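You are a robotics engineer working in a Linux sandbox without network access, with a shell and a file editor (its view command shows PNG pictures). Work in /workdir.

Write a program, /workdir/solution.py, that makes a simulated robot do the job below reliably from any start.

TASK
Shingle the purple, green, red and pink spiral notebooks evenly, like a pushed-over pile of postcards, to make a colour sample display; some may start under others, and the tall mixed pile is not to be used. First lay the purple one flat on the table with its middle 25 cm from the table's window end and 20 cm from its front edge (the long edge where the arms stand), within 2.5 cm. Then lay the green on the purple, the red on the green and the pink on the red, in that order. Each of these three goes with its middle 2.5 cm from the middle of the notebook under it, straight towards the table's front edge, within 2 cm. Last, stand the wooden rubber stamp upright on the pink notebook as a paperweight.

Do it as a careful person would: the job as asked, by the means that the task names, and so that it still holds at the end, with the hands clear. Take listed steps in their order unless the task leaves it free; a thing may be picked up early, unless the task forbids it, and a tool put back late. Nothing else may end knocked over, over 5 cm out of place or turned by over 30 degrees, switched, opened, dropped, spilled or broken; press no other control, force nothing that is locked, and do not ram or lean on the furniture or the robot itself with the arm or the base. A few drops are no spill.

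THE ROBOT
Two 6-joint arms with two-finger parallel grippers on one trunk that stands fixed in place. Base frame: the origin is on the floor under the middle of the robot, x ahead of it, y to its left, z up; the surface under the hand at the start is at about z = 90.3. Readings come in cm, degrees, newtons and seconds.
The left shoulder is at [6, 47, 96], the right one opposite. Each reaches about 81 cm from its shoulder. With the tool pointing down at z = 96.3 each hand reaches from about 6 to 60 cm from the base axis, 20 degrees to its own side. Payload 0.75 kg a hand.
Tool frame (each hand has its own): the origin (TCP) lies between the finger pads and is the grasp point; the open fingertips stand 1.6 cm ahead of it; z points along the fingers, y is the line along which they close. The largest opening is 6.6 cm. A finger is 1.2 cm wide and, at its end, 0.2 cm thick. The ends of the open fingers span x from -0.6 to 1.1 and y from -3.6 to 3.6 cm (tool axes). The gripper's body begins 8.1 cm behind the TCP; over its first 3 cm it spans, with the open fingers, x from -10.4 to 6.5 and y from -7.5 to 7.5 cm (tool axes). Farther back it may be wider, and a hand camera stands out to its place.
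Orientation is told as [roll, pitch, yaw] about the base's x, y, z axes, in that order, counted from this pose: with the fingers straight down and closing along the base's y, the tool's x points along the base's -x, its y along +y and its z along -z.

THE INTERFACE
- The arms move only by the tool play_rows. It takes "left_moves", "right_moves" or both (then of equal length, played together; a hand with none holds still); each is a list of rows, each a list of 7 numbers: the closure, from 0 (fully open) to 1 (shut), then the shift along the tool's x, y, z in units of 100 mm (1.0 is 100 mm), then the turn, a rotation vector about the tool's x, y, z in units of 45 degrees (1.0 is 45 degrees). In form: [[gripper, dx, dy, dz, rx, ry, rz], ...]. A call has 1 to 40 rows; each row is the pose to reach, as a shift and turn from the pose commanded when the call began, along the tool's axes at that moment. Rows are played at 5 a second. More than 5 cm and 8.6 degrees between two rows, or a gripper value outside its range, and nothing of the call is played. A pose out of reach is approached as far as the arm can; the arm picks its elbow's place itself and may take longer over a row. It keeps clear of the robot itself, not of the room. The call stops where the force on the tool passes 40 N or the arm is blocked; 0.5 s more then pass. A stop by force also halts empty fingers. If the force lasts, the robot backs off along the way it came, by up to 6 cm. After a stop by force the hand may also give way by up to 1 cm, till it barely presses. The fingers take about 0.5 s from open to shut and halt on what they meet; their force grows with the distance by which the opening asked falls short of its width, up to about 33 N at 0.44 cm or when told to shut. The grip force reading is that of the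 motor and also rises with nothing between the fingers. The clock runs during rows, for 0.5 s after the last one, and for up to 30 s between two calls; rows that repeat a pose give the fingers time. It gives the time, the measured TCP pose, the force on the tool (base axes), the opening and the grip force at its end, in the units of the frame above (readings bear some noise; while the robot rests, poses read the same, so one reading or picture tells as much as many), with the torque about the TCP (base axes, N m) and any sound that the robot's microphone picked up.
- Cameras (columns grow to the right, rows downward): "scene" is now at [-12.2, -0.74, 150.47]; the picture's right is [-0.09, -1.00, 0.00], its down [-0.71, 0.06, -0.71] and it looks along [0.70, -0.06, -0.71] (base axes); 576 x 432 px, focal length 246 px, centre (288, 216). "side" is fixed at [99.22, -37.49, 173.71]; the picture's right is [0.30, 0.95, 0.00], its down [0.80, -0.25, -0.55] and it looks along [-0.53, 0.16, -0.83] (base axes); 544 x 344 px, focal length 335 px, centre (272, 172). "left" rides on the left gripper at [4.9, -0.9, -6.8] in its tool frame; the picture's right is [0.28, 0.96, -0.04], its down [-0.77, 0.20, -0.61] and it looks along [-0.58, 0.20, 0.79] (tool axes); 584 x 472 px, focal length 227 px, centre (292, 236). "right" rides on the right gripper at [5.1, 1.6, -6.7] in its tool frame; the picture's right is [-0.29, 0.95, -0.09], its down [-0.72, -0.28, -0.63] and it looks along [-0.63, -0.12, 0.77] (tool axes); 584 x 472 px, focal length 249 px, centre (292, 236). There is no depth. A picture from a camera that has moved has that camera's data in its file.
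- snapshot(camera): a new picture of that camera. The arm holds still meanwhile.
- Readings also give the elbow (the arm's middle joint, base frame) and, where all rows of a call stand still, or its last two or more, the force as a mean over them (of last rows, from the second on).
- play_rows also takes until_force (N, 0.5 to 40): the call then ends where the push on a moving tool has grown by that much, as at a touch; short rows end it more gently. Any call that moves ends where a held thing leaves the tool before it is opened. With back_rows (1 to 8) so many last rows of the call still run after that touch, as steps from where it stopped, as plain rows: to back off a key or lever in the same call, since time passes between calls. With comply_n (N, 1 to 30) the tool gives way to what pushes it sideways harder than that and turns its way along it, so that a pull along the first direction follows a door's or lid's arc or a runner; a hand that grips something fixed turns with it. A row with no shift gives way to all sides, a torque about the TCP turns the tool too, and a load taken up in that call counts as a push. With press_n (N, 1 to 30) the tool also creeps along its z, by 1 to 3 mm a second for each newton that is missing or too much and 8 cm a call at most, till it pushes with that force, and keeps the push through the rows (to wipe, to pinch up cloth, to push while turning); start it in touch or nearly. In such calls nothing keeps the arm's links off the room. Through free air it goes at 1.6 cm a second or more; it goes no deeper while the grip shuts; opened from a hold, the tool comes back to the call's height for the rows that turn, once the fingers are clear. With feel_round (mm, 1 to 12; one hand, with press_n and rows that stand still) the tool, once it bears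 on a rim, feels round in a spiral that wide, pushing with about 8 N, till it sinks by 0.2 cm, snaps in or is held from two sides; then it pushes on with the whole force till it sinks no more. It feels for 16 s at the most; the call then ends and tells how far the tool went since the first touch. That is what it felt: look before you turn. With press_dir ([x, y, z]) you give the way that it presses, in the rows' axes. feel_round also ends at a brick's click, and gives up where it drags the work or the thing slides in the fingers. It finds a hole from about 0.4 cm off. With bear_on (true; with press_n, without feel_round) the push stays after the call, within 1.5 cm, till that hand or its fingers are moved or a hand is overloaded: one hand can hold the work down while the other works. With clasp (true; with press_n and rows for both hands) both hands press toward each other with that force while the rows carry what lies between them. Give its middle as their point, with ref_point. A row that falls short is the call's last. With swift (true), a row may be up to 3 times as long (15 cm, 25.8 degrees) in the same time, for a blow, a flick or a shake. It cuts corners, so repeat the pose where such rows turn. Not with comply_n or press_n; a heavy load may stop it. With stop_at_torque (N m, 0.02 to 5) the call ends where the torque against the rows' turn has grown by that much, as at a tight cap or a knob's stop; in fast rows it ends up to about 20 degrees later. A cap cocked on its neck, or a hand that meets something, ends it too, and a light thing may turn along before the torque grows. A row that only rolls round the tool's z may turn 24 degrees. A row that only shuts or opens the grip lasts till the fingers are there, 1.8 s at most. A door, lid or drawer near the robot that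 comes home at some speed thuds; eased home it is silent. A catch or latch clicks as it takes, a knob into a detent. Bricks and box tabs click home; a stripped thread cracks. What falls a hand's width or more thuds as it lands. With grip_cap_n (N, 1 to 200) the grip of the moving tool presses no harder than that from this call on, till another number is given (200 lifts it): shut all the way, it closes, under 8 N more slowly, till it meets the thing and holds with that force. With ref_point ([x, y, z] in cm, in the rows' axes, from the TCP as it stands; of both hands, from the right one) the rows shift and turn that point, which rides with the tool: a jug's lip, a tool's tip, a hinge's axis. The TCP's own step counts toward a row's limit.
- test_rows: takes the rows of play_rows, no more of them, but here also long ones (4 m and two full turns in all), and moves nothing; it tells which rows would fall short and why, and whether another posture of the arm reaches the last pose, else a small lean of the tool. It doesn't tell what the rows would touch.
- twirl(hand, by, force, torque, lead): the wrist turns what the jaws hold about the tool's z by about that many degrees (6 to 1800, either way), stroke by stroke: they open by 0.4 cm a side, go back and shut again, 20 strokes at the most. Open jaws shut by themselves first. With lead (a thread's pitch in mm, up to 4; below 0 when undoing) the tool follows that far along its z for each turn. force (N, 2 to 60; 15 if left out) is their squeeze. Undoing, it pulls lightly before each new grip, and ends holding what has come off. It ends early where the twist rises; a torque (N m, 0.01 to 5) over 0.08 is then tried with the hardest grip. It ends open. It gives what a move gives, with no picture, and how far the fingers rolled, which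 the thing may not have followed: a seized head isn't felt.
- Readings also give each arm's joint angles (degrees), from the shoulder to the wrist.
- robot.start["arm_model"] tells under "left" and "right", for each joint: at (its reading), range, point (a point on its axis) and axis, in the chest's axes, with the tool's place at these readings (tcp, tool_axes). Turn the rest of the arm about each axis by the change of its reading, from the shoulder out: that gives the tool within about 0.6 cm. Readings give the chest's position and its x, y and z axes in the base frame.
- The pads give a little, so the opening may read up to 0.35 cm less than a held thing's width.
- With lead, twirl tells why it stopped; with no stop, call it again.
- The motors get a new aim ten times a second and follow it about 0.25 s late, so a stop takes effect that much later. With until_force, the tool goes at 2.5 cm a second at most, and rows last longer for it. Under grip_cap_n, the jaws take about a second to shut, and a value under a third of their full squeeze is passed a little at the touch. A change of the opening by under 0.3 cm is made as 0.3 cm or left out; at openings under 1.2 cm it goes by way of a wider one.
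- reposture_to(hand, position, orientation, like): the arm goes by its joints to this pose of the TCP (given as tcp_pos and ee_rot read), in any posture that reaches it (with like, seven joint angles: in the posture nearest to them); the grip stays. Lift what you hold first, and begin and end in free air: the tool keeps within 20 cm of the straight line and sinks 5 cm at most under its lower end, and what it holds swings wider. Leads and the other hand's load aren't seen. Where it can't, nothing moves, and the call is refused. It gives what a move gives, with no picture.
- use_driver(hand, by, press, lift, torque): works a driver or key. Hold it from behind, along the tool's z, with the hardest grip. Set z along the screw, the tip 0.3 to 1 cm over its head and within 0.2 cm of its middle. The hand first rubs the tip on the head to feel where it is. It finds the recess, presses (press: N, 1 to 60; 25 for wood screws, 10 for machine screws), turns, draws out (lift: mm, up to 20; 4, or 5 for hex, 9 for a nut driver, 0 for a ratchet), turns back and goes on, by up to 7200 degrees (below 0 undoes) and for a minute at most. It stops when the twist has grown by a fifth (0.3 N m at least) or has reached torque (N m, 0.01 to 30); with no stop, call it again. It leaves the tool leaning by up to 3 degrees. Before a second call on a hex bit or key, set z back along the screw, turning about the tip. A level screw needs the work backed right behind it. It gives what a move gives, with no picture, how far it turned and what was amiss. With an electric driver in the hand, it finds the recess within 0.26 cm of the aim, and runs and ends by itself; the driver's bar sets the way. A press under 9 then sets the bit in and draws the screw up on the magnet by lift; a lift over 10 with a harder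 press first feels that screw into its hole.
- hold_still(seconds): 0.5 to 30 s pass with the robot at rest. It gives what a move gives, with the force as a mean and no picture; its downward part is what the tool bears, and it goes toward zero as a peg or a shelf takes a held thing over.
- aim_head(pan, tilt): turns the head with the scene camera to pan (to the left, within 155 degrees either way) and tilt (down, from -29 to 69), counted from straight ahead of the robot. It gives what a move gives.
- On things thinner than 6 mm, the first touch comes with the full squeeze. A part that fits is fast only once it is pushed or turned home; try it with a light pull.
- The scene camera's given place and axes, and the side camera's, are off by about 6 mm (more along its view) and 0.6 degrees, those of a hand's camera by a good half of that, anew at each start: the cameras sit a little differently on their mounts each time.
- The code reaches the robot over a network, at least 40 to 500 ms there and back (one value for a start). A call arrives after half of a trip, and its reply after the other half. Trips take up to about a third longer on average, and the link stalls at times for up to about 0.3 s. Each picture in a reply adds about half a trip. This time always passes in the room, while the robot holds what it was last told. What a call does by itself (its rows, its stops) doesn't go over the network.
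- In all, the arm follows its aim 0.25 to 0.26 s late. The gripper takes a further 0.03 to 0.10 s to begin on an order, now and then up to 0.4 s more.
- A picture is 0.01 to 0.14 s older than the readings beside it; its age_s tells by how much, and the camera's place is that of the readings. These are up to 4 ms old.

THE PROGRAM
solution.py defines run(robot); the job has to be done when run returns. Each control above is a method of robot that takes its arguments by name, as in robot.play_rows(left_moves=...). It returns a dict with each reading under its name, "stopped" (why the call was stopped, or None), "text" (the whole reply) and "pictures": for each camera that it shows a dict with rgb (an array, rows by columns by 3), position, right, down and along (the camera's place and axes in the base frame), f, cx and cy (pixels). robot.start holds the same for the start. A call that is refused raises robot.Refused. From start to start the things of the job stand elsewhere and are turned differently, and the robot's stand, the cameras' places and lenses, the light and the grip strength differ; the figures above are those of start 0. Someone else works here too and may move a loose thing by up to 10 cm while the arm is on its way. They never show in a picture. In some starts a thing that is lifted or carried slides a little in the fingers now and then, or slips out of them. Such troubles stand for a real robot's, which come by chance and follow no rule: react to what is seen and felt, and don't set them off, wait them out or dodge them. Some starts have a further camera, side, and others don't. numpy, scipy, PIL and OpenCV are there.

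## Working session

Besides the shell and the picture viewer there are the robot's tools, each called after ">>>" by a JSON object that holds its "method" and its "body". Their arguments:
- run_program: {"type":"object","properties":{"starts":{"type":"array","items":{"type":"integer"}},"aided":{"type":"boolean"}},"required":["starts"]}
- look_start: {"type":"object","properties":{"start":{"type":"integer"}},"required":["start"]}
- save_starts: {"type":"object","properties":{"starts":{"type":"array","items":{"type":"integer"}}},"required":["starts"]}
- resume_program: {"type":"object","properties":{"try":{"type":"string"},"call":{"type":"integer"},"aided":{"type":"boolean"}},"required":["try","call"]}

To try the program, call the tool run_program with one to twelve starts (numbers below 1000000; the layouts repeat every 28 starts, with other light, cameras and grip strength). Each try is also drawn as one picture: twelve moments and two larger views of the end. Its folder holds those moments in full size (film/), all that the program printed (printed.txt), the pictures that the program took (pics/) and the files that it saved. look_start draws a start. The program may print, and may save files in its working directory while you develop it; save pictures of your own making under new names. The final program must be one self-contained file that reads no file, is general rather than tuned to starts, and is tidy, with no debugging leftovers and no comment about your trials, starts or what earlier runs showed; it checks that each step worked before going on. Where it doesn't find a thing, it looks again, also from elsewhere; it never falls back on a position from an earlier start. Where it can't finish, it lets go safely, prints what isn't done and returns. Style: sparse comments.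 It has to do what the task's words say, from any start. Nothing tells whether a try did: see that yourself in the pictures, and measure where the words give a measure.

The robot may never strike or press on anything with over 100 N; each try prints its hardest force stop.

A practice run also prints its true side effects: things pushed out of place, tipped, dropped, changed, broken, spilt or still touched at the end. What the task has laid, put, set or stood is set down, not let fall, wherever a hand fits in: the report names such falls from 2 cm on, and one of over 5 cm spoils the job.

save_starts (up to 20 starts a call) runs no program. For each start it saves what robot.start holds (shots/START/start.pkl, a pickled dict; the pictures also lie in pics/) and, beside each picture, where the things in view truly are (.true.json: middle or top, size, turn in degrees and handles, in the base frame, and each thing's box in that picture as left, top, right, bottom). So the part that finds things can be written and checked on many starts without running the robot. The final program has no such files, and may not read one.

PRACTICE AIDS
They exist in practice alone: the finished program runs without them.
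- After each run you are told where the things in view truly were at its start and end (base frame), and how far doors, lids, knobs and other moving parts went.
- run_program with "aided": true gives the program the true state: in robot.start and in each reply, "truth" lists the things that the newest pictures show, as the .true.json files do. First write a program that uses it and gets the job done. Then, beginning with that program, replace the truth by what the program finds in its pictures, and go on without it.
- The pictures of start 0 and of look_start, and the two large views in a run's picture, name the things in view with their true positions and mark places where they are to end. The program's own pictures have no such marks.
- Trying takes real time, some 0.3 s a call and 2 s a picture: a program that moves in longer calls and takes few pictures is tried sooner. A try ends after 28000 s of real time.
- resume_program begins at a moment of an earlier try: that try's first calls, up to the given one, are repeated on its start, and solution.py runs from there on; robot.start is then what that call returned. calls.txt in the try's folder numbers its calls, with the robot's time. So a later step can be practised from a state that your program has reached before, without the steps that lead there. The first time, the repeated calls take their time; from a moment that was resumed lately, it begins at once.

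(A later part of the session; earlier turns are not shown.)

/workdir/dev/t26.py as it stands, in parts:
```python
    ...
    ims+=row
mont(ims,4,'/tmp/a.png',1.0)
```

>>> {"method": "run_program", "body": {"starts": [513,514,515,516,517,518,519,520,521,522]}}

```text
start 513: the program ran to its end; ended at 325 s after 230 calls; force stops 0; side effects: none; picture: runs/027_start513/film.png
truly, at the start (base frame, cm): spiral notebook middle [35.2, -26.1, 90.2], turned -91.0 degrees; packing table window end top [51.4, -13.2, 89.0], turned -91.0 degrees; spiral notebook middle [36.7, -26.1, 89.4], turned -91.0 degrees; spiral notebook middle [35.8, 0.9, 90.2], turned -91.0 degrees; spiral notebook middle [37.3, 1.2, 89.4], turned -91.0 degrees; rubber stamp middle [54.2, -12.8, 92.9], turned -141.0 degrees; notebook cover middle [35.8, 1.1, 90.6], turned to -0.0 degrees (shut 0.0, open 185.0); notebook cover middle [37.3, 1.1, 89.8], turned to -0.0 degrees (shut 0.0, open 185.0); notebook cover middle [35.2, -25.9, 90.6], turned to -0.0 degrees (shut 0.0, open 185.0); notebook cover middle [36.7, -25.9, 89.8], turned to -0.0 degrees (shut 0.0, open 185.0); tape end middle [33.7, -59.3, 99.6], its own corners [[29.4, -58.0, 97.9], [29.3, -60.4, 97.9], [38.0, -60.6, 101.6], [38.1, -58.2, 101.6]], 100% lying open; tape reel middle [39.1, -59.4, 96.4], turned to 0.1 degrees (shut 0.0, open 360.0); tape dispenser middle [37.1, -59.4, 93.6], turned -92.0 degrees; wire nippers middle [55.5, -45.9, 89.5], turned -78.0 degrees; nipper handle middle [55.0, -50.0, 89.5], turned to -0.0 degrees (shut 0.0, open 16.0); ink pad middle [68.6, -2.9, 89.8], turned -124.0 degrees
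truly, at the end (base frame, cm): spiral notebook middle [43.5, -13.7, 89.4], turned -88.0 degrees; packing table window end top [51.4, -13.2, 89.0], turned -91.0 degrees; spiral notebook middle [41.1, -13.9, 90.2], turned -88.0 degrees; spiral notebook middle [38.4, -13.8, 90.9], turned -88.0 degrees; spiral notebook middle [35.9, -13.5, 91.7], turned -89.0 degrees; rubber stamp middle [38.7, -14.4, 96.1], turned -131.0 degrees; tape end middle [33.7, -59.3, 99.6], its own corners [[29.4, -58.0, 97.9], [29.3, -60.4, 97.9], [38.0, -60.6, 101.6], [38.1, -58.2, 101.6]], 100% lying open; tape reel middle [39.1, -59.4, 96.4], turned to 0.1 degrees (shut 0.0, open 360.0); tape dispenser middle [37.1, -59.4, 93.6], turned -92.0 degrees; wire nippers middle [55.5, -45.9, 89.5], turned -78.0 degrees; nipper handle middle [55.0, -50.0, 89.5], turned to -0.0 degrees (shut 0.0, open 16.0); notebook cover middle [35.9, -13.6, 92.1], turned to -0.0 degrees (shut 0.0, open 185.0); notebook cover middle [38.4, -13.7, 91.3], turned to -0.0 degrees (shut 0.0, open 185.0); notebook cover middle [41.1, -13.7, 90.6], turned to -0.0 degrees (shut 0.0, open 185.0); notebook cover middle [43.5, -13.5, 89.8], turned to -0.0 degrees (shut 0.0, open 185.0); notebook cover middle [60.1, -62.8, 93.7], turned to -0.0 degrees (shut 0.0, open 185.0)
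truly, parts that move: notebook cover turns from 0 (shut) to 185 (open) degrees: -0 at the start, -0 to -0 on the way, -0 at the end; notebook cover turns from 0 (shut) to 185 (open) degrees: -0 at the start, -0 to -0 on the way, -0 at the end; notebook cover turns from 0 (shut) to 185 (open) degrees: -0 at the start, -0 to -0 on the way, -0 at the end; notebook cover turns from 0 (shut) to 185 (open) degrees: -0 at the start, -0 to -0 on the way, -0 at the end; tape reel turns from 0 (shut) to 360 (open) degrees: 0.1 at the start, 0.1 to 0.1 on the way, 0.1 at the end; nipper handle turns from 0 (shut) to 16 (open) degrees: -0 at the start, -0 to -0 on the way, -0 at the end; notebook cover turns from 0 (shut) to 185 (open) degrees: -0 at the start, -0 to -0 on the way, -0 at the end; notebook cover turns from 0 (shut) to 185 (open) degrees: -0 at the start, -0 to -0 on the way, -0 at the end
Done.

start 514: the program ran to its end; ended at 404 s after 262 calls; force stops 0; side effects: none; picture: runs/027_start514/film.png
truly, at the start (base frame, cm): spiral notebook middle [36.9, -23.9, 91.0], turned -87.0 degrees; packing table window end top [52.1, -9.8, 89.9], turned -87.0 degrees; spiral notebook middle [38.4, -23.9, 90.2], turned -87.0 degrees; spiral notebook middle [35.4, 3.0, 91.0], turned -87.0 degrees; spiral notebook middle [36.8, 3.5, 90.2], turned -87.0 degrees; rubber stamp middle [60.4, -14.5, 93.7], turned 169.0 degrees; notebook cover middle [35.3, 3.2, 91.4], turned to -0.0 degrees (shut 0.0, open 185.0); notebook cover middle [36.8, 3.3, 90.6], turned to -0.0 degrees (shut 0.0, open 185.0); notebook cover middle [36.9, -23.8, 91.4], turned to -0.0 degrees (shut 0.0, open 185.0); notebook cover middle [38.4, -23.7, 90.6], turned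 to -0.0 degrees (shut 0.0, open 185.0); tape end middle [38.2, -57.2, 100.4], its own corners [[33.8, -56.2, 98.7], [33.9, -58.6, 98.7], [42.6, -58.1, 102.4], [42.4, -55.7, 102.4]], 100% lying open; tape reel middle [43.6, -56.9, 97.2], turned to 0.1 degrees (shut 0.0, open 360.0); tape dispenser middle [41.6, -57.0, 94.4], turned -87.0 degrees; wire nippers middle [66.2, -48.8, 90.3], turned -82.0 degrees; nipper handle middle [65.4, -52.9, 90.4], turned to -0.0 degrees (shut 0.0, open 16.0); notebook cover middle [64.7, -58.5, 94.6], turned to -0.0 degrees (shut 0.0, open 185.0)
truly, at the end (base frame, cm): spiral notebook middle [43.7, -10.2, 90.2], turned -85.0 degrees; packing table window end top [52.1, -9.8, 89.9], turned -87.0 degrees; spiral notebook middle [41.6, -10.3, 91.0], turned -89.0 degrees; spiral notebook middle [38.9, -10.7, 91.8], turned -85.0 degrees; spiral notebook middle [36.8, -10.6, 92.6], turned -84.0 degrees; rubber stamp middle [38.7, -10.8, 96.9], turned -174.0 degrees; tape end middle [38.2, -57.2, 100.4], its own corners [[33.8, -56.2, 98.7], [33.9, -58.6, 98.7], [42.6, -58.1, 102.4], [42.4, -55.7, 102.4]], 100% lying open; tape reel middle [43.6, -56.9, 97.2], turned to 0.1 degrees (shut 0.0, open 360.0); tape dispenser middle [41.6, -57.0, 94.4], turned -87.0 degrees; notebook cover middle [36.9, -10.7, 93.0], turned to -0.0 degrees (shut 0.0, open 185.0); notebook cover middle [38.9, -10.5, 92.2], turned to -0.0 degrees (shut 0.0, open 185.0); notebook cover middle [41.6, -10.2, 91.4], turned to -0.0 degrees (shut 0.0, open 185.0); notebook cover middle [43.7, -10.1, 90.6], turned to -0.0 degrees (shut 0.0, open 185.0); wire nippers middle [66.2, -48.8, 90.3], turned -82.0 degrees
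truly, parts that move: notebook cover turns from 0 (shut) to 185 (open) degrees: -0 at the start, -0 to -0 on the way, -0 at the end; notebook cover turns from 0 (shut) to 185 (open) degrees: -0 at the start, -0 to -0 on the way, -0 at the end; notebook cover turns from 0 (shut) to 185 (open) degrees: -0 at the start, -0 to -0 on the way, -0 at the end; notebook cover turns from 0 (shut) to 185 (open) degrees: -0 at the start, -0 to -0 on the way, -0 at the end; tape reel turns from 0 (shut) to 360 (open) degrees: 0.1 at the start, 0.1 to 0.1 on the way, 0.1 at the end; nipper handle turns from 0 (shut) to 16 (open) degrees: -0 at the start, -0 to -0 on the way, -0 at the end; notebook cover turns from 0 (shut) to 185 (open) degrees: -0 at the start, -0 to -0 on the way, -0 at the end; notebook cover turns from 0 (shut) to 185 (open) degrees: -0 at the start, -0 to -0 on the way, -0 at the end
Done.

start 515: the program ran to its end; ended at 391 s after 237 calls; force stops 0; side effects: none; picture: runs/027_start515/film.png
truly, at the start (base frame, cm): spiral notebook middle [39.4, -23.6, 90.3], turned -90.0 degrees; packing table window end top [55.4, -10.3, 89.2], turned -90.0 degrees; spiral notebook middle [40.9, -23.6, 89.5], turned -90.0 degrees; spiral notebook middle [39.3, 3.4, 90.3], turned -90.0 degrees; spiral notebook middle [40.8, 3.8, 89.5], turned -90.0 degrees; rubber stamp middle [59.4, -23.3, 93.1], turned -170.0 degrees; notebook cover middle [39.3, 3.6, 90.7], turned to -0.0 degrees (shut 0.0, open 185.0); notebook cover middle [39.4, -23.4, 90.7], turned to -0.0 degrees (shut 0.0, open 185.0); notebook cover middle [40.9, -23.4, 89.9], turned to -0.0 degrees (shut 0.0, open 185.0); notebook cover middle [40.8, 3.6, 89.9], turned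 to -0.0 degrees (shut 0.0, open 185.0); tape end middle [38.8, -56.8, 99.7], its own corners [[34.5, -55.6, 98.0], [34.5, -58.0, 98.0], [43.1, -58.0, 101.7], [43.1, -55.6, 101.7]], 100% lying open; tape reel middle [44.2, -56.8, 96.5], turned to 0.1 degrees (shut 0.0, open 360.0); tape dispenser middle [42.2, -56.8, 93.8], turned -90.0 degrees; ink pad middle [69.5, 1.6, 90.0], turned -127.0 degrees; nipper handle middle [67.5, -47.9, 89.7], turned to -0.0 degrees (shut 0.0, open 16.0)
truly, at the end (base frame, cm): spiral notebook middle [47.7, -10.6, 89.5], turned -85.0 degrees; packing table window end top [55.4, -10.3, 89.2], turned -90.0 degrees; spiral notebook middle [45.9, -10.9, 90.3], turned -86.0 degrees; spiral notebook middle [43.6, -11.3, 91.1], turned -87.0 degrees; spiral notebook middle [41.5, -11.1, 91.9], turned -88.0 degrees; rubber stamp middle [42.5, -11.5, 96.3], turned -149.0 degrees; tape end middle [38.8, -56.8, 99.7], its own corners [[34.5, -55.6, 98.0], [34.5, -58.0, 98.0], [43.1, -58.0, 101.7], [43.1, -55.6, 101.7]], 100% lying open; tape reel middle [44.2, -56.8, 96.5], turned to 0.1 degrees (shut 0.0, open 360.0); tape dispenser middle [42.2, -56.8, 93.8], turned -90.0 degrees; notebook cover middle [41.5, -11.2, 92.3], turned to -0.0 degrees (shut 0.0, open 185.0); notebook cover middle [43.6, -11.1, 91.5], turned to -0.0 degrees (shut 0.0, open 185.0); notebook cover middle [45.9, -10.7, 90.7], turned to -0.0 degrees (shut 0.0, open 185.0); notebook cover middle [47.7, -10.4, 89.9], turned to -0.0 degrees (shut 0.0, open 185.0); notebook cover middle [65.2, -59.6, 93.9], turned to -0.0 degrees (shut 0.0, open 185.0); spiral notebook middle [65.2, -59.5, 93.5], turned -83.0 degrees; notebook cover middle [65.1, -60.1, 93.1], turned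 to -0.0 degrees (shut 0.0, open 185.0)
truly, parts that move: notebook cover turns from 0 (shut) to 185 (open) degrees: -0 at the start, -0 to -0 on the way, -0 at the end; notebook cover turns from 0 (shut) to 185 (open) degrees: -0 at the start, -0 to -0 on the way, -0 at the end; notebook cover turns from 0 (shut) to 185 (open) degrees: -0 at the start, -0 to -0 on the way, -0 at the end; notebook cover turns from 0 (shut) to 185 (open) degrees: -0 at the start, -0 to -0 on the way, -0 at the end; tape reel turns from 0 (shut) to 360 (open) degrees: 0.1 at the start, 0.1 to 0.1 on the way, 0.1 at the end; nipper handle turns from 0 (shut) to 16 (open) degrees: -0 at the start, -0 to -0 on the way, -0 at the end; notebook cover turns from 0 (shut) to 185 (open) degrees: -0 at the start, -0 to -0 on the way, -0 at the end; notebook cover turns from 0 (shut) to 185 (open) degrees: -0 at the start, -0 to -0 on the way, -0 at the end
Done.

start 516: the program ran to its end; ended at 461 s after 263 calls; force stops 0; side effects: none; picture: runs/027_start516/film.png
truly, at the start (base frame, cm): spiral notebook middle [41.1, -20.6, 91.2], turned -85.0 degrees; packing table window end top [55.9, -6.1, 90.1], turned -85.0 degrees; spiral notebook middle [42.6, -20.5, 90.4], turned -85.0 degrees; spiral notebook middle [38.8, 6.3, 91.2], turned -85.0 degrees; spiral notebook middle [40.2, 6.7, 90.4], turned -85.0 degrees; rubber stamp middle [61.4, -25.7, 94.0], turned -145.0 degrees; notebook cover middle [38.7, 6.4, 91.6], turned to -0.0 degrees (shut 0.0, open 185.0); notebook cover middle [40.2, 6.6, 90.8], turned to -0.0 degrees (shut 0.0, open 185.0); notebook cover middle [41.1, -20.5, 91.6], turned to -0.0 degrees (shut 0.0, open 185.0); notebook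 cover middle [42.6, -20.3, 90.8], turned to -0.0 degrees (shut 0.0, open 185.0); tape end middle [43.3, -53.8, 100.7], its own corners [[38.8, -53.0, 99.0], [39.0, -55.4, 99.0], [47.7, -54.7, 102.6], [47.5, -52.3, 102.6]], 100% lying open; tape reel middle [48.6, -53.4, 97.4], turned to 0.1 degrees (shut 0.0, open 360.0); tape dispenser middle [46.6, -53.6, 94.7], turned -85.0 degrees; wire nippers middle [63.3, -42.4, 90.6], turned -99.0 degrees
truly, at the end (base frame, cm): spiral notebook middle [48.1, -7.4, 90.4], turned -83.0 degrees; packing table window end top [55.9, -6.1, 90.1], turned -85.0 degrees; spiral notebook middle [46.2, -8.1, 91.2], turned -85.0 degrees; spiral notebook middle [43.9, -8.3, 92.0], turned -83.0 degrees; spiral notebook middle [41.0, -8.2, 92.8], turned -84.0 degrees; rubber stamp middle [43.1, -8.5, 97.2], turned -120.0 degrees; tape end middle [43.3, -53.8, 100.7], its own corners [[38.8, -53.0, 99.0], [39.0, -55.4, 99.0], [47.7, -54.7, 102.6], [47.5, -52.3, 102.6]], 100% lying open; tape reel middle [48.6, -53.4, 97.4], turned to 0.1 degrees (shut 0.0, open 360.0); tape dispenser middle [46.6, -53.6, 94.7], turned -85.0 degrees; notebook cover middle [41.1, -8.4, 93.2], turned to -0.0 degrees (shut 0.0, open 185.0); nipper handle middle [61.3, -46.1, 90.6], turned to -0.0 degrees (shut 0.0, open 16.0); wire nippers middle [63.3, -42.4, 90.6], turned -99.0 degrees; notebook cover middle [43.9, -8.2, 92.4], turned to -0.0 degrees (shut 0.0, open 185.0); notebook cover middle [46.2, -7.9, 91.6], turned to -0.0 degrees (shut 0.0, open 185.0); notebook cover middle [48.1, -7.2, 90.8], turned to -0.0 degrees (shut 0.0, open 185.0)
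truly, parts that move: notebook cover turns from 0 (shut) to 185 (open) degrees: -0 at the start, -0 to -0 on the way, -0 at the end; notebook cover turns from 0 (shut) to 185 (open) degrees: -0 at the start, -0 to -0 on the way, -0 at the end; notebook cover turns from 0 (shut) to 185 (open) degrees: -0 at the start, -0 to -0 on the way, -0 at the end; notebook cover turns from 0 (shut) to 185 (open) degrees: -0 at the start, -0 to -0 on the way, -0 at the end; tape reel turns from 0 (shut) to 360 (open) degrees: 0.1 at the start, 0.1 to 0.1 on the way, 0.1 at the end; nipper handle turns from 0 (shut) to 16 (open) degrees: -0 at the start, -0 to -0 on the way, -0 at the end; notebook cover turns from 0 (shut) to 185 (open) degrees: -0 at the start, -0 to -0 on the way, -0 at the end; notebook cover turns from 0 (shut) to 185 (open) degrees: -0 at the start, -0 to -0 on the way, -0 at the end
Done.

start 517: the program ran to its end; ended at 334 s after 241 calls; force stops 0; side effects: none; picture: runs/027_start517/film.png
truly, at the start (base frame, cm): spiral notebook middle [36.4, -23.8, 90.4], turned -94.0 degrees; packing table window end top [53.3, -11.8, 89.3], turned -94.0 degrees; spiral notebook middle [37.9, -23.9, 89.6], turned -94.0 degrees; spiral notebook middle [38.3, 3.1, 90.4], turned -94.0 degrees; spiral notebook middle [39.8, 3.4, 89.6], turned -94.0 degrees; rubber stamp middle [61.6, -30.1, 93.2], turned 45.0 degrees; notebook cover middle [38.3, 3.3, 90.8], turned to -0.0 degrees (shut 0.0, open 185.0); notebook cover middle [39.8, 3.2, 90.0], turned to -0.0 degrees (shut 0.0, open 185.0); notebook cover middle [36.4, -23.6, 90.8], turned to -0.0 degrees (shut 0.0, open 185.0); notebook cover middle [37.9, -23.8, 90.0], turned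 to -0.0 degrees (shut 0.0, open 185.0); tape end middle [33.4, -56.9, 99.8], its own corners [[29.1, -55.4, 98.1], [28.9, -57.8, 98.1], [37.6, -58.5, 101.8], [37.8, -56.1, 101.8]], 100% lying open; tape reel middle [38.8, -57.3, 96.6], turned to 0.1 degrees (shut 0.0, open 360.0); tape dispenser middle [36.8, -57.2, 93.9], turned -94.0 degrees; nipper handle middle [56.4, -46.4, 89.8], turned to -0.0 degrees (shut 0.0, open 16.0); wire nippers middle [59.5, -43.7, 89.8], turned -120.0 degrees; notebook cover middle [59.5, -61.7, 94.0], turned to -0.0 degrees (shut 0.0, open 185.0)
truly, at the end (base frame, cm): spiral notebook middle [45.1, -10.9, 89.6], turned -92.0 degrees; packing table window end top [53.3, -11.8, 89.3], turned -94.0 degrees; spiral notebook middle [43.2, -10.9, 90.4], turned -95.0 degrees; spiral notebook middle [41.1, -11.1, 91.2], turned -93.0 degrees; spiral notebook middle [39.1, -10.9, 92.0], turned -93.0 degrees; rubber stamp middle [39.9, -11.5, 96.4], turned 74.0 degrees; tape end middle [33.4, -56.9, 99.8], its own corners [[29.1, -55.4, 98.1], [28.9, -57.8, 98.1], [37.6, -58.5, 101.8], [37.8, -56.1, 101.8]], 100% lying open; tape reel middle [38.8, -57.3, 96.6], turned to 0.1 degrees (shut 0.0, open 360.0); tape dispenser middle [36.8, -57.2, 93.9], turned -94.0 degrees; nipper handle middle [56.4, -46.4, 89.8], turned to -0.0 degrees (shut 0.0, open 16.0); wire nippers middle [59.5, -43.7, 89.8], turned -120.0 degrees; notebook cover middle [39.0, -11.1, 92.4], turned to -0.0 degrees (shut 0.0, open 185.0); notebook cover middle [41.1, -10.9, 91.6], turned to -0.0 degrees (shut 0.0, open 185.0); notebook cover middle [59.5, -61.7, 94.0], turned to -0.0 degrees (shut 0.0, open 185.0); spiral notebook middle [59.5, -61.5, 93.6], turned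 -88.0 degrees; notebook cover middle [43.2, -10.7, 90.8], turned to -0.0 degrees (shut 0.0, open 185.0)
truly, parts that move: notebook cover turns from 0 (shut) to 185 (open) degrees: -0 at the start, -0 to -0 on the way, -0 at the end; notebook cover turns from 0 (shut) to 185 (open) degrees: -0 at the start, -0 to -0 on the way, -0 at the end; notebook cover turns from 0 (shut) to 185 (open) degrees: -0 at the start, -0 to -0 on the way, -0 at the end; notebook cover turns from 0 (shut) to 185 (open) degrees: -0 at the start, -0 to -0 on the way, -0 at the end; tape reel turns from 0 (shut) to 360 (open) degrees: 0.1 at the start, 0.1 to 0.1 on the way, 0.1 at the end; nipper handle turns from 0 (shut) to 16 (open) degrees: -0 at the start, -0 to -0 on the way, -0 at the end; notebook cover turns from 0 (shut) to 185 (open) degrees: -0 at the start, -0 to -0 on the way, -0 at the end; notebook cover turns from 0 (shut) to 185 (open) degrees: -0 at the start, -0 to -0 on the way, -0 at the end
Done.

start 518: the program ran to its end; ended at 349 s after 224 calls; force stops 0; side effects: none; picture: runs/027_start518/film.png
truly, at the start (base frame, cm): spiral notebook middle [39.4, -21.0, 90.8], turned -89.0 degrees; packing table window end top [55.2, -7.5, 89.7], turned -89.0 degrees; spiral notebook middle [40.9, -20.9, 90.0], turned -89.0 degrees; spiral notebook middle [38.9, 6.0, 90.8], turned -89.0 degrees; spiral notebook middle [40.4, 6.4, 90.0], turned -89.0 degrees; rubber stamp middle [58.8, -13.4, 93.6], turned 33.0 degrees; notebook cover middle [38.9, 6.2, 91.2], turned to -0.0 degrees (shut 0.0, open 185.0); notebook cover middle [39.4, -20.8, 91.2], turned to -0.0 degrees (shut 0.0, open 185.0); notebook cover middle [40.4, 6.2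, 90.4], turned to -0.0 degrees (shut 0.0, open 185.0); notebook cover middle [40.9, -20.8, 90.4], turned to -0.0 degrees (shut 0.0, open 185.0); tape end middle [39.4, -54.2, 100.2], its own corners [[35.0, -53.1, 98.5], [35.0, -55.5, 98.5], [43.7, -55.4, 102.2], [43.7, -53.0, 102.2]], 100% lying open; tape reel middle [44.8, -54.1, 97.0], turned to 0.1 degrees (shut 0.0, open 360.0); tape dispenser middle [42.8, -54.2, 94.3], turned -89.0 degrees; wire nippers middle [60.5, -45.3, 90.2], turned -100.0 degrees
truly, at the end (base frame, cm): spiral notebook middle [47.0, -7.8, 90.0], turned -88.0 degrees; packing table window end top [55.2, -7.5, 89.7], turned -89.0 degrees; spiral notebook middle [45.2, -8.1, 90.8], turned -87.0 degrees; spiral notebook middle [43.1, -8.3, 91.6], turned -87.0 degrees; spiral notebook middle [40.6, -8.2, 92.4], turned -89.0 degrees; rubber stamp middle [42.0, -8.5, 96.7], turned 46.0 degrees; tape end middle [39.4, -54.2, 100.2], its own corners [[35.0, -53.1, 98.5], [35.0, -55.5, 98.5], [43.7, -55.4, 102.2], [43.7, -53.0, 102.2]], 100% lying open; tape reel middle [44.8, -54.1, 97.0], turned to 0.1 degrees (shut 0.0, open 360.0); tape dispenser middle [42.8, -54.2, 94.3], turned -89.0 degrees; nipper handle middle [58.5, -48.9, 90.2], turned to -0.0 degrees (shut 0.0, open 16.0); wire nippers middle [60.5, -45.3, 90.2], turned -100.0 degrees; notebook cover middle [40.6, -8.4, 92.8], turned to -0.0 degrees (shut 0.0, open 185.0); notebook cover middle [43.1, -8.2, 92.0], turned to -0.0 degrees (shut 0.0, open 185.0); notebook cover middle [45.2, -8.0, 91.2], turned to -0.0 degrees (shut 0.0, open 185.0)
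truly, parts that move: notebook cover turns from 0 (shut) to 185 (open) degrees: -0 at the start, -0 to -0 on the way, -0 at the end; notebook cover turns from 0 (shut) to 185 (open) degrees: -0 at the start, -0 to -0 on the way, -0 at the end; notebook cover turns from 0 (shut) to 185 (open) degrees: -0 at the start, -0 to -0 on the way, -0 at the end; notebook cover turns from 0 (shut) to 185 (open) degrees: -0 at the start, -0 to -0 on the way, -0 at the end; tape reel turns from 0 (shut) to 360 (open) degrees: 0.1 at the start, 0.1 to 0.1 on the way, 0.1 at the end; nipper handle turns from 0 (shut) to 16 (open) degrees: -0 at the start, -0 to -0 on the way, -0 at the end; notebook cover turns from 0 (shut) to 185 (open) degrees: -0 at the start, -0 to -0 on the way, -0 at the end; notebook cover turns from 0 (shut) to 185 (open) degrees: -0 at the start, -0 to -0 on the way, -0 at the end
Done.

start 519: the program ran to its end; ended at 1031 s after 645 calls; force stops 0; side effects: notebook purple is still touched; notebook green is still touched; picture: runs/027_start519/film.png
truly, at the start (base frame, cm): spiral notebook middle [37.2, -17.6, 90.9], turned -86.0 degrees; packing table window end top [52.1, -3.3, 89.7], turned -86.0 degrees; spiral notebook middle [38.7, -17.5, 90.1], turned -86.0 degrees; spiral notebook middle [35.1, 9.3, 90.9], turned -86.0 degrees; spiral notebook middle [36.6, 9.7, 90.1], turned -86.0 degrees; rubber stamp middle [64.9, -15.7, 93.6], turned 79.0 degrees; notebook cover middle [37.2, -17.5, 91.3], turned to -0.0 degrees (shut 0.0, open 185.0); notebook cover middle [35.1, 9.4, 91.3], turned to -0.0 degrees (shut 0.0, open 185.0); notebook cover middle [38.7, -17.4, 90.5], turned to -0.0 degrees (shut 0.0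, open 185.0); notebook cover middle [36.6, 9.6, 90.5], turned to -0.0 degrees (shut 0.0, open 185.0); tape reel middle [44.4, -50.5, 97.1], turned to 0.1 degrees (shut 0.0, open 360.0); tape dispenser middle [42.4, -50.6, 94.3], turned -86.0 degrees; ink pad middle [66.4, 3.5, 90.5], turned -111.0 degrees; wire nippers middle [67.5, -37.9, 90.2], turned -89.0 degrees
truly, at the end (base frame, cm): spiral notebook middle [19.7, -2.8, 87.5], turned -107.0 degrees; packing table window end top [52.1, -3.3, 89.7], turned -86.0 degrees; spiral notebook middle [16.4, -1.1, 86.9], turned -111.0 degrees; spiral notebook middle [28.3, -29.7, 90.1], turned -110.0 degrees; spiral notebook middle [28.1, 6.5, 90.1], turned -89.0 degrees; rubber stamp middle [64.9, -15.7, 93.6], turned 79.0 degrees; tape end middle [39.1, -50.8, 100.3], its own corners [[34.6, -50.0, 98.6], [34.8, -52.4, 98.6], [43.5, -51.7, 102.3], [43.3, -49.3, 102.3]], 100% lying open; notebook cover middle [28.3, -29.6, 90.5], turned to -0.0 degrees (shut 0.0, open 185.0); tape reel middle [44.4, -50.5, 97.1], turned to 0.1 degrees (shut 0.0, open 360.0); tape dispenser middle [42.4, -50.6, 94.3], turned -86.0 degrees; notebook cover middle [28.1, 6.3, 90.5], turned to -0.0 degrees (shut 0.0, open 185.0); notebook cover middle [19.5, -2.6, 87.9], turned to -0.0 degrees (shut 0.0, open 185.0); notebook cover middle [65.6, -51.7, 94.5], turned to -0.0 degrees (shut 0.0, open 185.0); spiral notebook middle [65.6, -51.5, 94.1], turned -79.0 degrees; wrapping film sheet middle [43.1, -74.5, 89.8], its own corners [[29.7, -58.2, 89.8], [30.8, -91.6, 89.8], [56.4, -90.8, 89.8], [55.3, -57.4, 89.8]], 100% lying open
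truly, parts that move: notebook cover turns from 0 (shut) to 185 (open) degrees: -0 at the start, -0 to -0 on the way, -0 at the end; notebook cover turns from 0 (shut) to 185 (open) degrees: -0 at the start, -0 to -0 on the way, -0 at the end; notebook cover turns from 0 (shut) to 185 (open) degrees: -0 at the start, -0 to -0 on the way, -0 at the end; notebook cover turns from 0 (shut) to 185 (open) degrees: -0 at the start, -0 to -0 on the way, -0 at the end; tape reel turns from 0 (shut) to 360 (open) degrees: 0.1 at the start, 0.1 to 0.1 on the way, 0.1 at the end; notebook cover turns from 0 (shut) to 185 (open) degrees: -0 at the start, -0 to -0 on the way, -0 at the end; nipper handle turns from 0 (shut) to 16 (open) degrees: -0 at the start, -0 to -0 on the way, -0 at the end; notebook cover turns from 0 (shut) to 185 (open) degrees: -0 at the start, -0 to -0 on the way, -0 at the end
Setback: the red notebook has moved
Setback: the green notebook is not where it was
Setback: the green notebook is not where it was
Setback: the purple notebook is not to be seen
Setback: the purple notebook is not to be seen
Setback: the purple notebook is not to be seen
Setback: the green notebook is not where it was
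Setback: the green notebook is not where it was
Setback: the green notebook is not where it was
Setback: the green notebook is not where it was
Not done: laying the purple notebook, laying the green notebook, laying the red notebook, laying the pink notebook, standing the stamp on top.

start 520: the program ran to its end; ended at 388 s after 247 calls; force stops 0; side effects: none; picture: runs/027_start520/film.png
truly, at the start (base frame, cm): spiral notebook middle [38.5, -24.5, 91.3], turned -87.0 degrees; packing table window end top [53.7, -10.5, 90.2], turned -87.0 degrees; spiral notebook middle [40.0, -24.4, 90.5], turned -87.0 degrees; spiral notebook middle [37.0, 2.5, 91.3], turned -87.0 degrees; spiral notebook middle [38.5, 2.9, 90.5], turned -87.0 degrees; rubber stamp middle [59.4, -17.9, 94.1], turned -161.0 degrees; notebook cover middle [37.0, 2.7, 91.7], turned to -0.0 degrees (shut 0.0, open 185.0); notebook cover middle [38.5, 2.7, 90.9], turned to -0.0 degrees (shut 0.0, open 185.0); notebook cover middle [38.5, -24.3, 91.7], turned to -0.0 degrees (shut 0.0, open 185.0); notebook cover middle [39.9, -24.2, 90.9], turned to -0.0 degrees (shut 0.0, open 185.0); tape reel middle [44.9, -57.5, 97.6], turned to 0.1 degrees (shut 0.0, open 360.0); tape dispenser middle [42.9, -57.6, 94.8], turned -87.0 degrees; wire nippers middle [66.8, -44.7, 90.7], turned -36.0 degrees; marker pen middle [72.4, -23.2, 91.1], turned -70.0 degrees
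truly, at the end (base frame, cm): spiral notebook middle [45.6, -10.9, 90.5], turned -87.0 degrees; packing table window end top [53.7, -10.5, 90.2], turned -87.0 degrees; spiral notebook middle [43.5, -10.9, 91.3], turned -87.0 degrees; spiral notebook middle [41.1, -10.9, 92.1], turned -87.0 degrees; spiral notebook middle [38.1, -10.7, 92.9], turned -86.0 degrees; rubber stamp middle [40.4, -11.1, 97.3], turned -144.0 degrees; tape reel middle [44.9, -57.5, 97.6], turned to 0.1 degrees (shut 0.0, open 360.0); tape dispenser middle [42.9, -57.6, 94.8], turned -87.0 degrees; notebook cover middle [38.2, -10.9, 93.3], turned to -0.0 degrees (shut 0.0, open 185.0); notebook cover middle [41.0, -10.8, 92.5], turned to -0.0 degrees (shut 0.0, open 185.0); notebook cover middle [43.5, -10.7, 91.7], turned to -0.0 degrees (shut 0.0, open 185.0); notebook cover middle [45.5, -10.7, 90.9], turned to -0.0 degrees (shut 0.0, open 185.0); wire nippers middle [66.8, -44.7, 90.7], turned -36.0 degrees
truly, parts that move: notebook cover turns from 0 (shut) to 185 (open) degrees: -0 at the start, -0 to -0 on the way, -0 at the end; notebook cover turns from 0 (shut) to 185 (open) degrees: -0 at the start, -0 to -0 on the way, -0 at the end; notebook cover turns from 0 (shut) to 185 (open) degrees: -0 at the start, -0 to -0 on the way, -0 at the end; notebook cover turns from 0 (shut) to 185 (open) degrees: -0 at the start, -0 to -0 on the way, -0 at the end; tape reel turns from 0 (shut) to 360 (open) degrees: 0.1 at the start, 0.1 to 0.1 on the way, 0.1 at the end; notebook cover turns from 0 (shut) to 185 (open) degrees: -0 at the start, -0 to -0 on the way, -0 at the end; nipper handle turns from 0 (shut) to 16 (open) degrees: -0 at the start, -0 to -0 on the way, -0 at the end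; notebook cover turns from 0 (shut) to 185 (open) degrees: -0 at the start, -0 to -0 on the way, -0 at the end
Done.

start 521: the program ran to its end; ended at 349 s after 230 calls; force stops 0; side effects: none; picture: runs/027_start521/film.png
truly, at the start (base frame, cm): spiral notebook middle [40.7, -19.0, 90.3], turned -87.0 degrees; packing table window end top [56.1, -5.1, 89.2], turned -87.0 degrees; spiral notebook middle [42.2, -18.9, 89.5], turned -87.0 degrees; spiral notebook middle [39.5, 8.0, 90.3], turned -87.0 degrees; spiral notebook middle [40.9, 8.4, 89.5], turned -87.0 degrees; rubber stamp middle [57.6, -21.9, 93.0], turned 65.0 degrees; notebook cover middle [39.4, 8.1, 90.7], turned to -0.0 degrees (shut 0.0, open 185.0); notebook cover middle [40.9, 8.2, 89.9], turned to -0.0 degrees (shut 0.0, open 185.0); notebook cover middle [40.7, -18.8, 90.7], turned to -0.0 degrees (shut 0.0, open 185.0); notebook cover middle [42.2, -18.8, 89.9], turned to -0.0 degrees (shut 0.0, open 185.0); tape end middle [41.5, -52.2, 99.7], its own corners [[37.1, -51.2, 98.0], [37.2, -53.6, 98.0], [45.9, -53.3, 101.7], [45.8, -50.9, 101.7]], 100% lying open; tape reel middle [46.9, -52.0, 96.5], turned to 0.1 degrees (shut 0.0, open 360.0); tape dispenser middle [44.9, -52.1, 93.7], turned -88.0 degrees; ink pad middle [69.0, 6.3, 90.0], turned -117.0 degrees
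truly, at the end (base frame, cm): spiral notebook middle [48.3, -5.8, 89.5], turned -84.0 degrees; packing table window end top [56.1, -5.1, 89.2], turned -87.0 degrees; spiral notebook middle [46.1, -6.3, 90.3], turned -87.0 degrees; spiral notebook middle [43.4, -6.6, 91.1], turned -83.0 degrees; spiral notebook middle [40.6, -6.2, 91.9], turned -85.0 degrees; rubber stamp middle [42.8, -6.8, 96.2], turned 86.0 degrees; tape end middle [41.5, -52.2, 99.7], its own corners [[37.1, -51.2, 98.0], [37.2, -53.6, 98.0], [45.9, -53.3, 101.7], [45.8, -50.9, 101.7]], 100% lying open; tape reel middle [46.9, -52.0, 96.5], turned to 0.1 degrees (shut 0.0, open 360.0); tape dispenser middle [44.9, -52.1, 93.7], turned -88.0 degrees; notebook cover middle [40.6, -6.4, 92.3], turned to -0.0 degrees (shut 0.0, open 185.0); wrapping film sheet middle [44.8, -76.0, 89.2], its own corners [[31.9, -59.3, 89.2], [32.0, -92.7, 89.2], [57.6, -92.7, 89.2], [57.5, -59.3, 89.2]], 100% lying open; nipper handle middle [65.4, -40.2, 89.7], turned to -0.0 degrees (shut 0.0, open 16.0); wrapping film sheet middle [44.9, -76.1, 89.2], its own corners [[31.9, -59.5, 89.2], [32.2, -92.9, 89.2], [57.8, -92.7, 89.2], [57.5, -59.3, 89.2]], 100% lying open; wrapping film sheet middle [45.0, -76.3, 89.2], its own corners [[31.9, -59.8, 89.2], [32.4, -93.2, 89.2], [58.0, -92.8, 89.2], [57.5, -59.4, 89.2]], 100% lying open; notebook cover middle [43.3, -6.4, 91.5], turned to -0.0 degrees (shut 0.0, open 185.0)
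truly, parts that move: notebook cover turns from 0 (shut) to 185 (open) degrees: -0 at the start, -0 to -0 on the way, -0 at the end; notebook cover turns from 0 (shut) to 185 (open) degrees: -0 at the start, -0 to -0 on the way, -0 at the end; notebook cover turns from 0 (shut) to 185 (open) degrees: -0 at the start, -0 to -0 on the way, -0 at the end; notebook cover turns from 0 (shut) to 185 (open) degrees: -0 at the start, -0 to -0 on the way, -0 at the end; tape reel turns from 0 (shut) to 360 (open) degrees: 0.1 at the start, 0.1 to 0.1 on the way, 0.1 at the end; nipper handle turns from 0 (shut) to 16 (open) degrees: -0 at the start, -0 to -0 on the way, -0 at the end; notebook cover turns from 0 (shut) to 185 (open) degrees: -0 at the start, -0 to -0 on the way, -0 at the end; notebook cover turns from 0 (shut) to 185 (open) degrees: -0 at the start, -0 to -0 on the way, -0 at the end
Done.

start 522: the program ran to its end; ended at 434 s after 261 calls; force stops 0; side effects: none; picture: runs/027_start522/film.png
truly, at the start (base frame, cm): spiral notebook middle [32.2, -17.4, 90.3], turned -84.0 degrees; packing table window end top [46.8, -2.7, 89.1], turned -84.0 degrees; spiral notebook middle [33.7, -17.2, 89.5], turned -84.0 degrees; spiral notebook middle [29.6, 9.5, 90.3], turned -84.0 degrees; spiral notebook middle [31.0, 10.0, 89.5], turned -84.0 degrees; rubber stamp middle [48.1, 3.3, 93.0], turned -80.0 degrees; notebook cover middle [29.5, 9.7, 90.7], turned to -0.0 degrees (shut 0.0, open 185.0); notebook cover middle [32.2, -17.2, 90.7], turned to -0.0 degrees (shut 0.0, open 185.0); notebook cover middle [33.7, -17.1, 89.9], turned to -0.0 degrees (shut 0.0, open 185.0); notebook cover middle [31.0, 9.8, 89.9], turned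 to -0.0 degrees (shut 0.0, open 185.0); ink pad middle [59.6, 8.4, 89.9], turned -81.0 degrees; tape reel middle [40.1, -50.0, 96.5], turned to 0.1 degrees (shut 0.0, open 360.0); wire nippers middle [56.7, -36.1, 89.6], turned -53.0 degrees; tape dispenser middle [38.1, -50.2, 93.7], turned -85.0 degrees; marker pen middle [62.9, -10.1, 90.0], turned -26.0 degrees; nipper handle middle [58.0, -40.0, 89.6], turned to -0.0 degrees (shut 0.0, open 16.0)
truly, at the end (base frame, cm): spiral notebook middle [39.3, -3.6, 89.5], turned -81.0 degrees; packing table window end top [46.8, -2.7, 89.1], turned -84.0 degrees; spiral notebook middle [37.6, -4.4, 90.3], turned -81.0 degrees; spiral notebook middle [35.5, -5.0, 91.1], turned -83.0 degrees; spiral notebook middle [33.2, -5.2, 91.9], turned -79.0 degrees; rubber stamp middle [34.4, -4.6, 96.2], turned -94.0 degrees; tape end middle [34.8, -50.5, 99.7], its own corners [[30.3, -49.8, 98.0], [30.5, -52.1, 98.0], [39.2, -51.3, 101.7], [39.0, -49.0, 101.7]], 100% lying open; tape reel middle [40.1, -50.0, 96.5], turned to 0.1 degrees (shut 0.0, open 360.0); tape dispenser middle [38.1, -50.2, 93.7], turned -85.0 degrees; wire nippers middle [56.7, -36.1, 89.6], turned -53.0 degrees; nipper handle middle [58.0, -40.0, 89.6], turned to -0.0 degrees (shut 0.0, open 16.0); notebook cover middle [61.3, -50.9, 93.9], turned to -0.0 degrees (shut 0.0, open 185.0); spiral notebook middle [61.3, -50.7, 93.5], turned -78.0 degrees; notebook cover middle [61.2, -51.3, 93.1], turned to -0.0 degrees (shut 0.0, open 185.0); spiral notebook middle [61.3, -51.5, 92.7], turned -78.0 degrees; notebook cover middle [61.2, -51.2, 92.3], turned to -0.0 degrees (shut 0.0, open 185.0)
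truly, parts that move: notebook cover turns from 0 (shut) to 185 (open) degrees: -0 at the start, -0 to -0 on the way, -0 at the end; notebook cover turns from 0 (shut) to 185 (open) degrees: -0 at the start, -0 to -0 on the way, -0 at the end; notebook cover turns from 0 (shut) to 185 (open) degrees: -0 at the start, -0 to -0 on the way, -0 at the end; notebook cover turns from 0 (shut) to 185 (open) degrees: -0 at the start, -0 to -0 on the way, -0 at the end; tape reel turns from 0 (shut) to 360 (open) degrees: 0.1 at the start, 0.1 to 0.1 on the way, 0.1 at the end; nipper handle turns from 0 (shut) to 16 (open) degrees: -0 at the start, -0 to -0 on the way, -0 at the end; notebook cover turns from 0 (shut) to 185 (open) degrees: -0 at the start, -0 to -0 on the way, -0 at the end; notebook cover turns from 0 (shut) to 185 (open) degrees: -0 at the start, -0 to -0 on the way, -0 at the end
Done.
```

View /workdir/runs/027_start519/film.png

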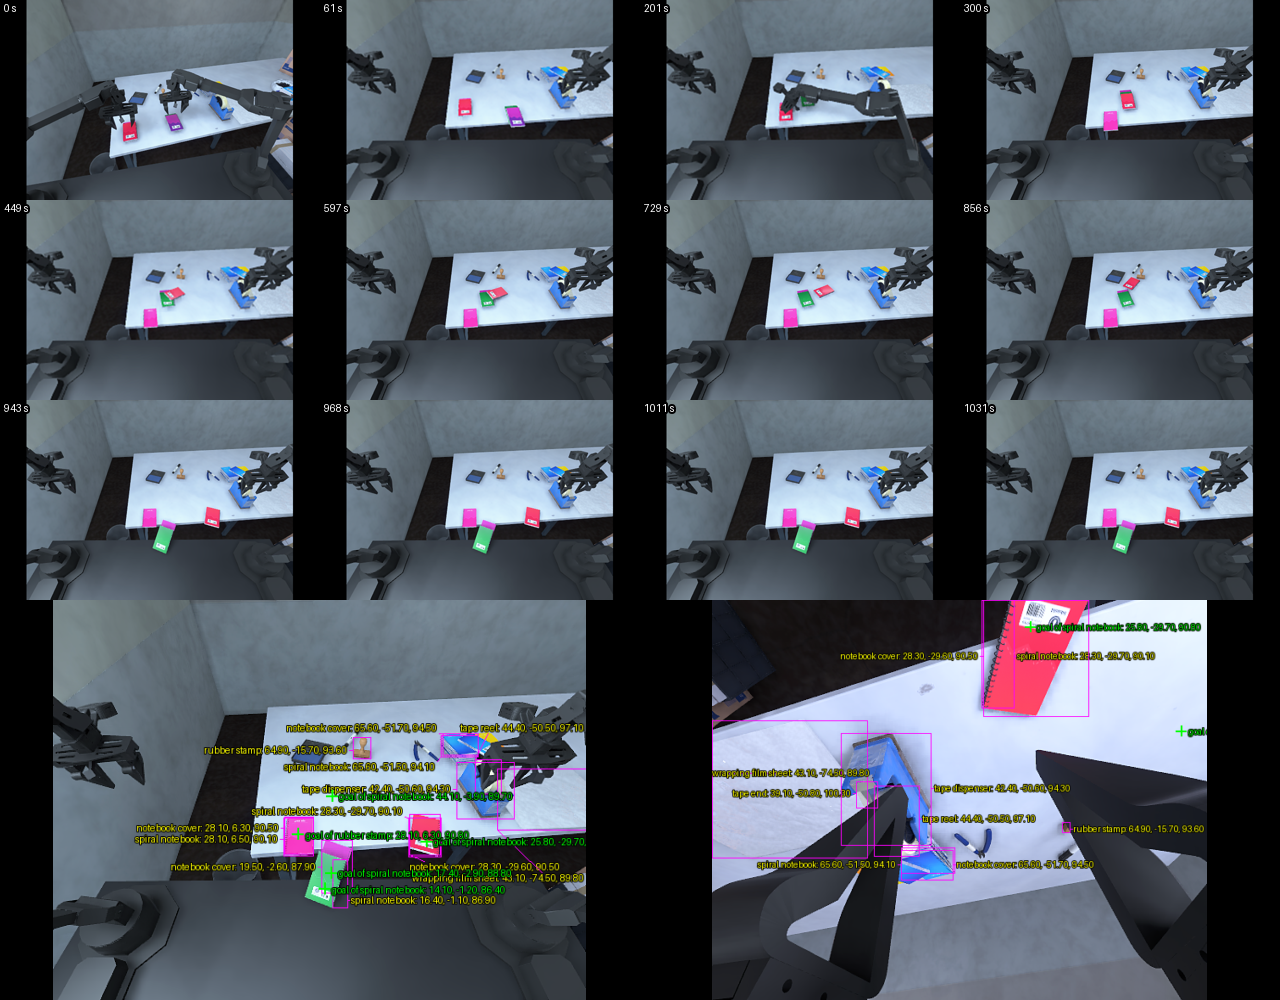

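```bash
cd /workdir/runs/027_start519; ls pics/*.png | sed 's/pics.//;s/.png//' | tr '\n' ' ' | cut -c1-900; echo; head -5 calls.txt | cut -c1-200; cat ../../dev/spy.py | head -70
```

```text
000_left 000_right 000_scene 000_side 005_scene 006_scene 008_right 011_scene 013_right 017_scene 022_scene 025_right 030_scene 035_scene 038_right 042_scene 047_scene 051_right 059_scene 076_scene 078_right 083_scene 087_scene 091_right 099_scene 114_scene 116_right 124_scene 128_scene 131_right 135_scene 139_scene 142_right 147_scene 151_scene 154_right 157_scene 161_scene 164_right 167_scene 171_scene 174_right 186_scene 200_scene 203_right 206_scene 210_scene 213_right 225_scene 239_scene 253_scene 264_scene 275_scene 285_scene 299_scene 309_scene 322_scene 332_scene 342_scene 352_scene 362_scene 372_scene 382_scene 392_scene 402_scene 412_scene 415_right 442_scene 452_scene 455_right 481_scene 484_right 511_scene 514_right 540_scene 543_right 569_scene 572_right 599_scene 602_right 605_scene 609_scene 612_right 616_scene 620_scene 623_right 626_scene 628_right 631_scene 632_scene 63

1 2.2 s play_rows
2 4.4 s play_rows
3 5.7 s aim_head
4 5.9 s snapshot
5 6.7 s snapshot


import pickle, time
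np.set_printoptions(precision=2, suppress=True, linewidth=250)
SPY = []


class Spy:
    def __init__(s, robot):
        s.r = robot; s.start = robot.start; s.log = []; s.f = open('notes.txt', 'w'); s.t = 0; s.frame = None; s.before = None
        SPY.append(s); s.add('start', {}, robot.start); s.cpu = time.process_time()

    def things(s, o):
        tr = o.get('truth') or []
        if s.frame is None and tr:
            tab = [t for t in tr if 'table' in t['name']][0]; zt = tab['top'][2]
            top = sorted([t for t in tr if t['name'] == 'spiral notebook' and zt + .7 < t['centre'][2] < zt + 2], key=lambda t: t['centre'][1])
            if len(top) == 2:
                v = np.array(top[1]['centre']) - top[0]['centre']; v[2] = 0; v /= np.linalg.norm(v); u = np.array([v[1], -v[0], 0])
                s.frame = np.array(tab['top']) - 28 * u + 25 * v, np.column_stack([u, v, Z])
                note('true frame', s.frame[0], np.degrees(np.arctan2(u[1], u[0])))
        if s.frame is None: return []
        yaw = np.degrees(np.arctan2(s.frame[1][1, 0], s.frame[1][0, 0]))
        return [(t['name'][0], s.frame[1].T @ (np.array(t['centre']) - s.frame[0]), wrap(t['yaw'] - yaw + 90, 180), t['tilt']) for t in tr if t['name'] in ('spiral notebook', 'rubber stamp') and (s.frame[1].T @ (np.array(t['centre']) - s.frame[0]))[1] > -62]

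    def add(s, name, k, o):
        s.t = o.get('time_s', s.t)
        keep = dict(o)
        keep['pictures'] = {c: {**p, 'rgb': cv2.imencode('.png', np.ascontiguousarray(p['rgb']))[1]} for c, p in (o.get('pictures') or {}).items()}
        s.log.append((name, k, keep))
        if o.get('stopped'): note('STOPPED', o['stopped'])
        for w in ('thud', 'sound', 'hear'):
            if w in o.get('text', '') and name != 'start':
                note('SOUND', [l for l in o['text'].splitlines() if w in l]); break
        if o.get('pictures'):
            s.now = s.things(o)
            new = [t for t in s.now if not any(norm(t[1] - b[1]) < .25 and abs(t[2] - b[2]) < 2 and t[0] == b[0] for b in s.before or [])]
            s.before = (s.before or [])[-40:] + new
            if new: note('   truth', *[f"{t[0]}{t[1].round(1)} y{t[2]:.0f} t{t[3]}" for t in new])

    def __getattr__(s, name):
        f = getattr(s.r, name)
        if name == 'Refused': return f
        def call(**k):
            o = f(**k); s.add(name, k, o); return o
        return call

    def save(s):
        note('cpu', time.process_time() - s.cpu); s.f.close()
        pickle.dump(s.log, open('log.pkl', 'wb'))


def note(*a):
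    s = SPY[-1]
    print(len(s.log) - 1, '%.0fs' % s.t, *[np.round(v, 2) if isinstance(v, (float, np.floating, np.ndarray)) or (isinstance(v, list) and v and isinstance(v[0], float)) else v for v in a], file=s.f, flush=True)


def state(arm, tag):
    o = arm.reply
    note(tag, arm.name, 'tip', arm.pose.tip, 'F', o[arm.name + '_wrist_force'], 'open', o[arm.name + '_opening'])


def draw(view, segments):
    k = 2
    im = cv2.resize(view.rgb.clip(0, 255).astype(np.uint8)[..., ::-1], None, fx=k, fy=k)
    for a, b in segments:
        cv2.line(im, tuple(np.clip((a + .5) * k, -9999, 9999).astype(int).tolist()), tuple(np.clip((b + .5) * k, -9999, 9999).astype(int).tolist()), (0, 255, 255), 1)
    cv2.imwrite('d%03d.jpg' % (len(SPY[-1].log) - 1), im)
```

```bash
cd /workdir/dev; cat > sq.py <<'E'
# crops of head pictures: sq.py run start cols scale n...
import sys,cv2,numpy as np,glob
r,s,cols,k=int(sys.argv[1]),sys.argv[2],int(sys.argv[3]),float(sys.argv[4]);box=list(map(int,sys.argv[5].split(',')))
ims=[]
for n in sys.argv[6:]:
    im=cv2.imread(f'/workdir/runs/{r:03d}_start{s}/pics/{int(n):03d}_scene.png')[box[1]:box[3],box[0]:box[2]]
    im=cv2.resize(im,None,fx=k,fy=k,interpolation=cv2.INTER_CUBIC);cv2.putText(im,n,(3,14),0,.5,(0,0,0),2);ims.append(im)
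while len(ims)%cols: ims.append(0*ims[0])
cv2.imwrite('/tmp/a.png',np.vstack([np.hstack(ims[i:i+cols]) for i in range(0,len(ims),cols)]))
E
python3 sq.py 27 519 7 1.8 240,165,350,295 200 210 225 239 253 264 275 285 299 309 322 332 342 362 402 412 442 452 481 511 540 569 599 609 620 626 631; sed -n '198,256p' ../runs/027_start519/calls.txt | awk '{printf "%s:%s:%s ",$1,$2,substr($4,1,1)}'
```

```text
198:315.6:p 199:316.9:p 200:319.3:p 201:319.4:s 202:322.3:p 203:323.2:p 204:324.3:p 205:325.4:p 206:326.4:p 207:327.3:p 208:328.2:p 209:331.2:p 210:333.3:p 211:334.4:p 212:335.9:p 213:339.2:p 214:339.4:s 215:343.5:p 216:344.4:p 217:346.0:p 218:347.1:p 219:348.0:p 220:348.9:p 221:349.8:p 222:350.8:p 223:356.7:p 224:359.0:p 225:360.6:p 226:363.1:p 227:363.3:s 228:367.4:p 229:368.3:p 230:369.6:p 231:370.7:p 232:371.6:p 233:377.5:p 234:379.8:p 235:381.4:p 236:383.9:p 237:384.1:s 238:388.1:p 239:389.0:p 240:390.3:p 241:391.4:p 242:392.3:p 243:398.3:p 244:400.6:p 245:402.1:p 246:404.6:p 247:404.8:s 248:408.9:p 249:409.8:p 250:411.1:p 251:412.2:p 252:413.1:p 253:419.1:p 254:421.4:p 255:422.9:p 256:425.4:p 
```

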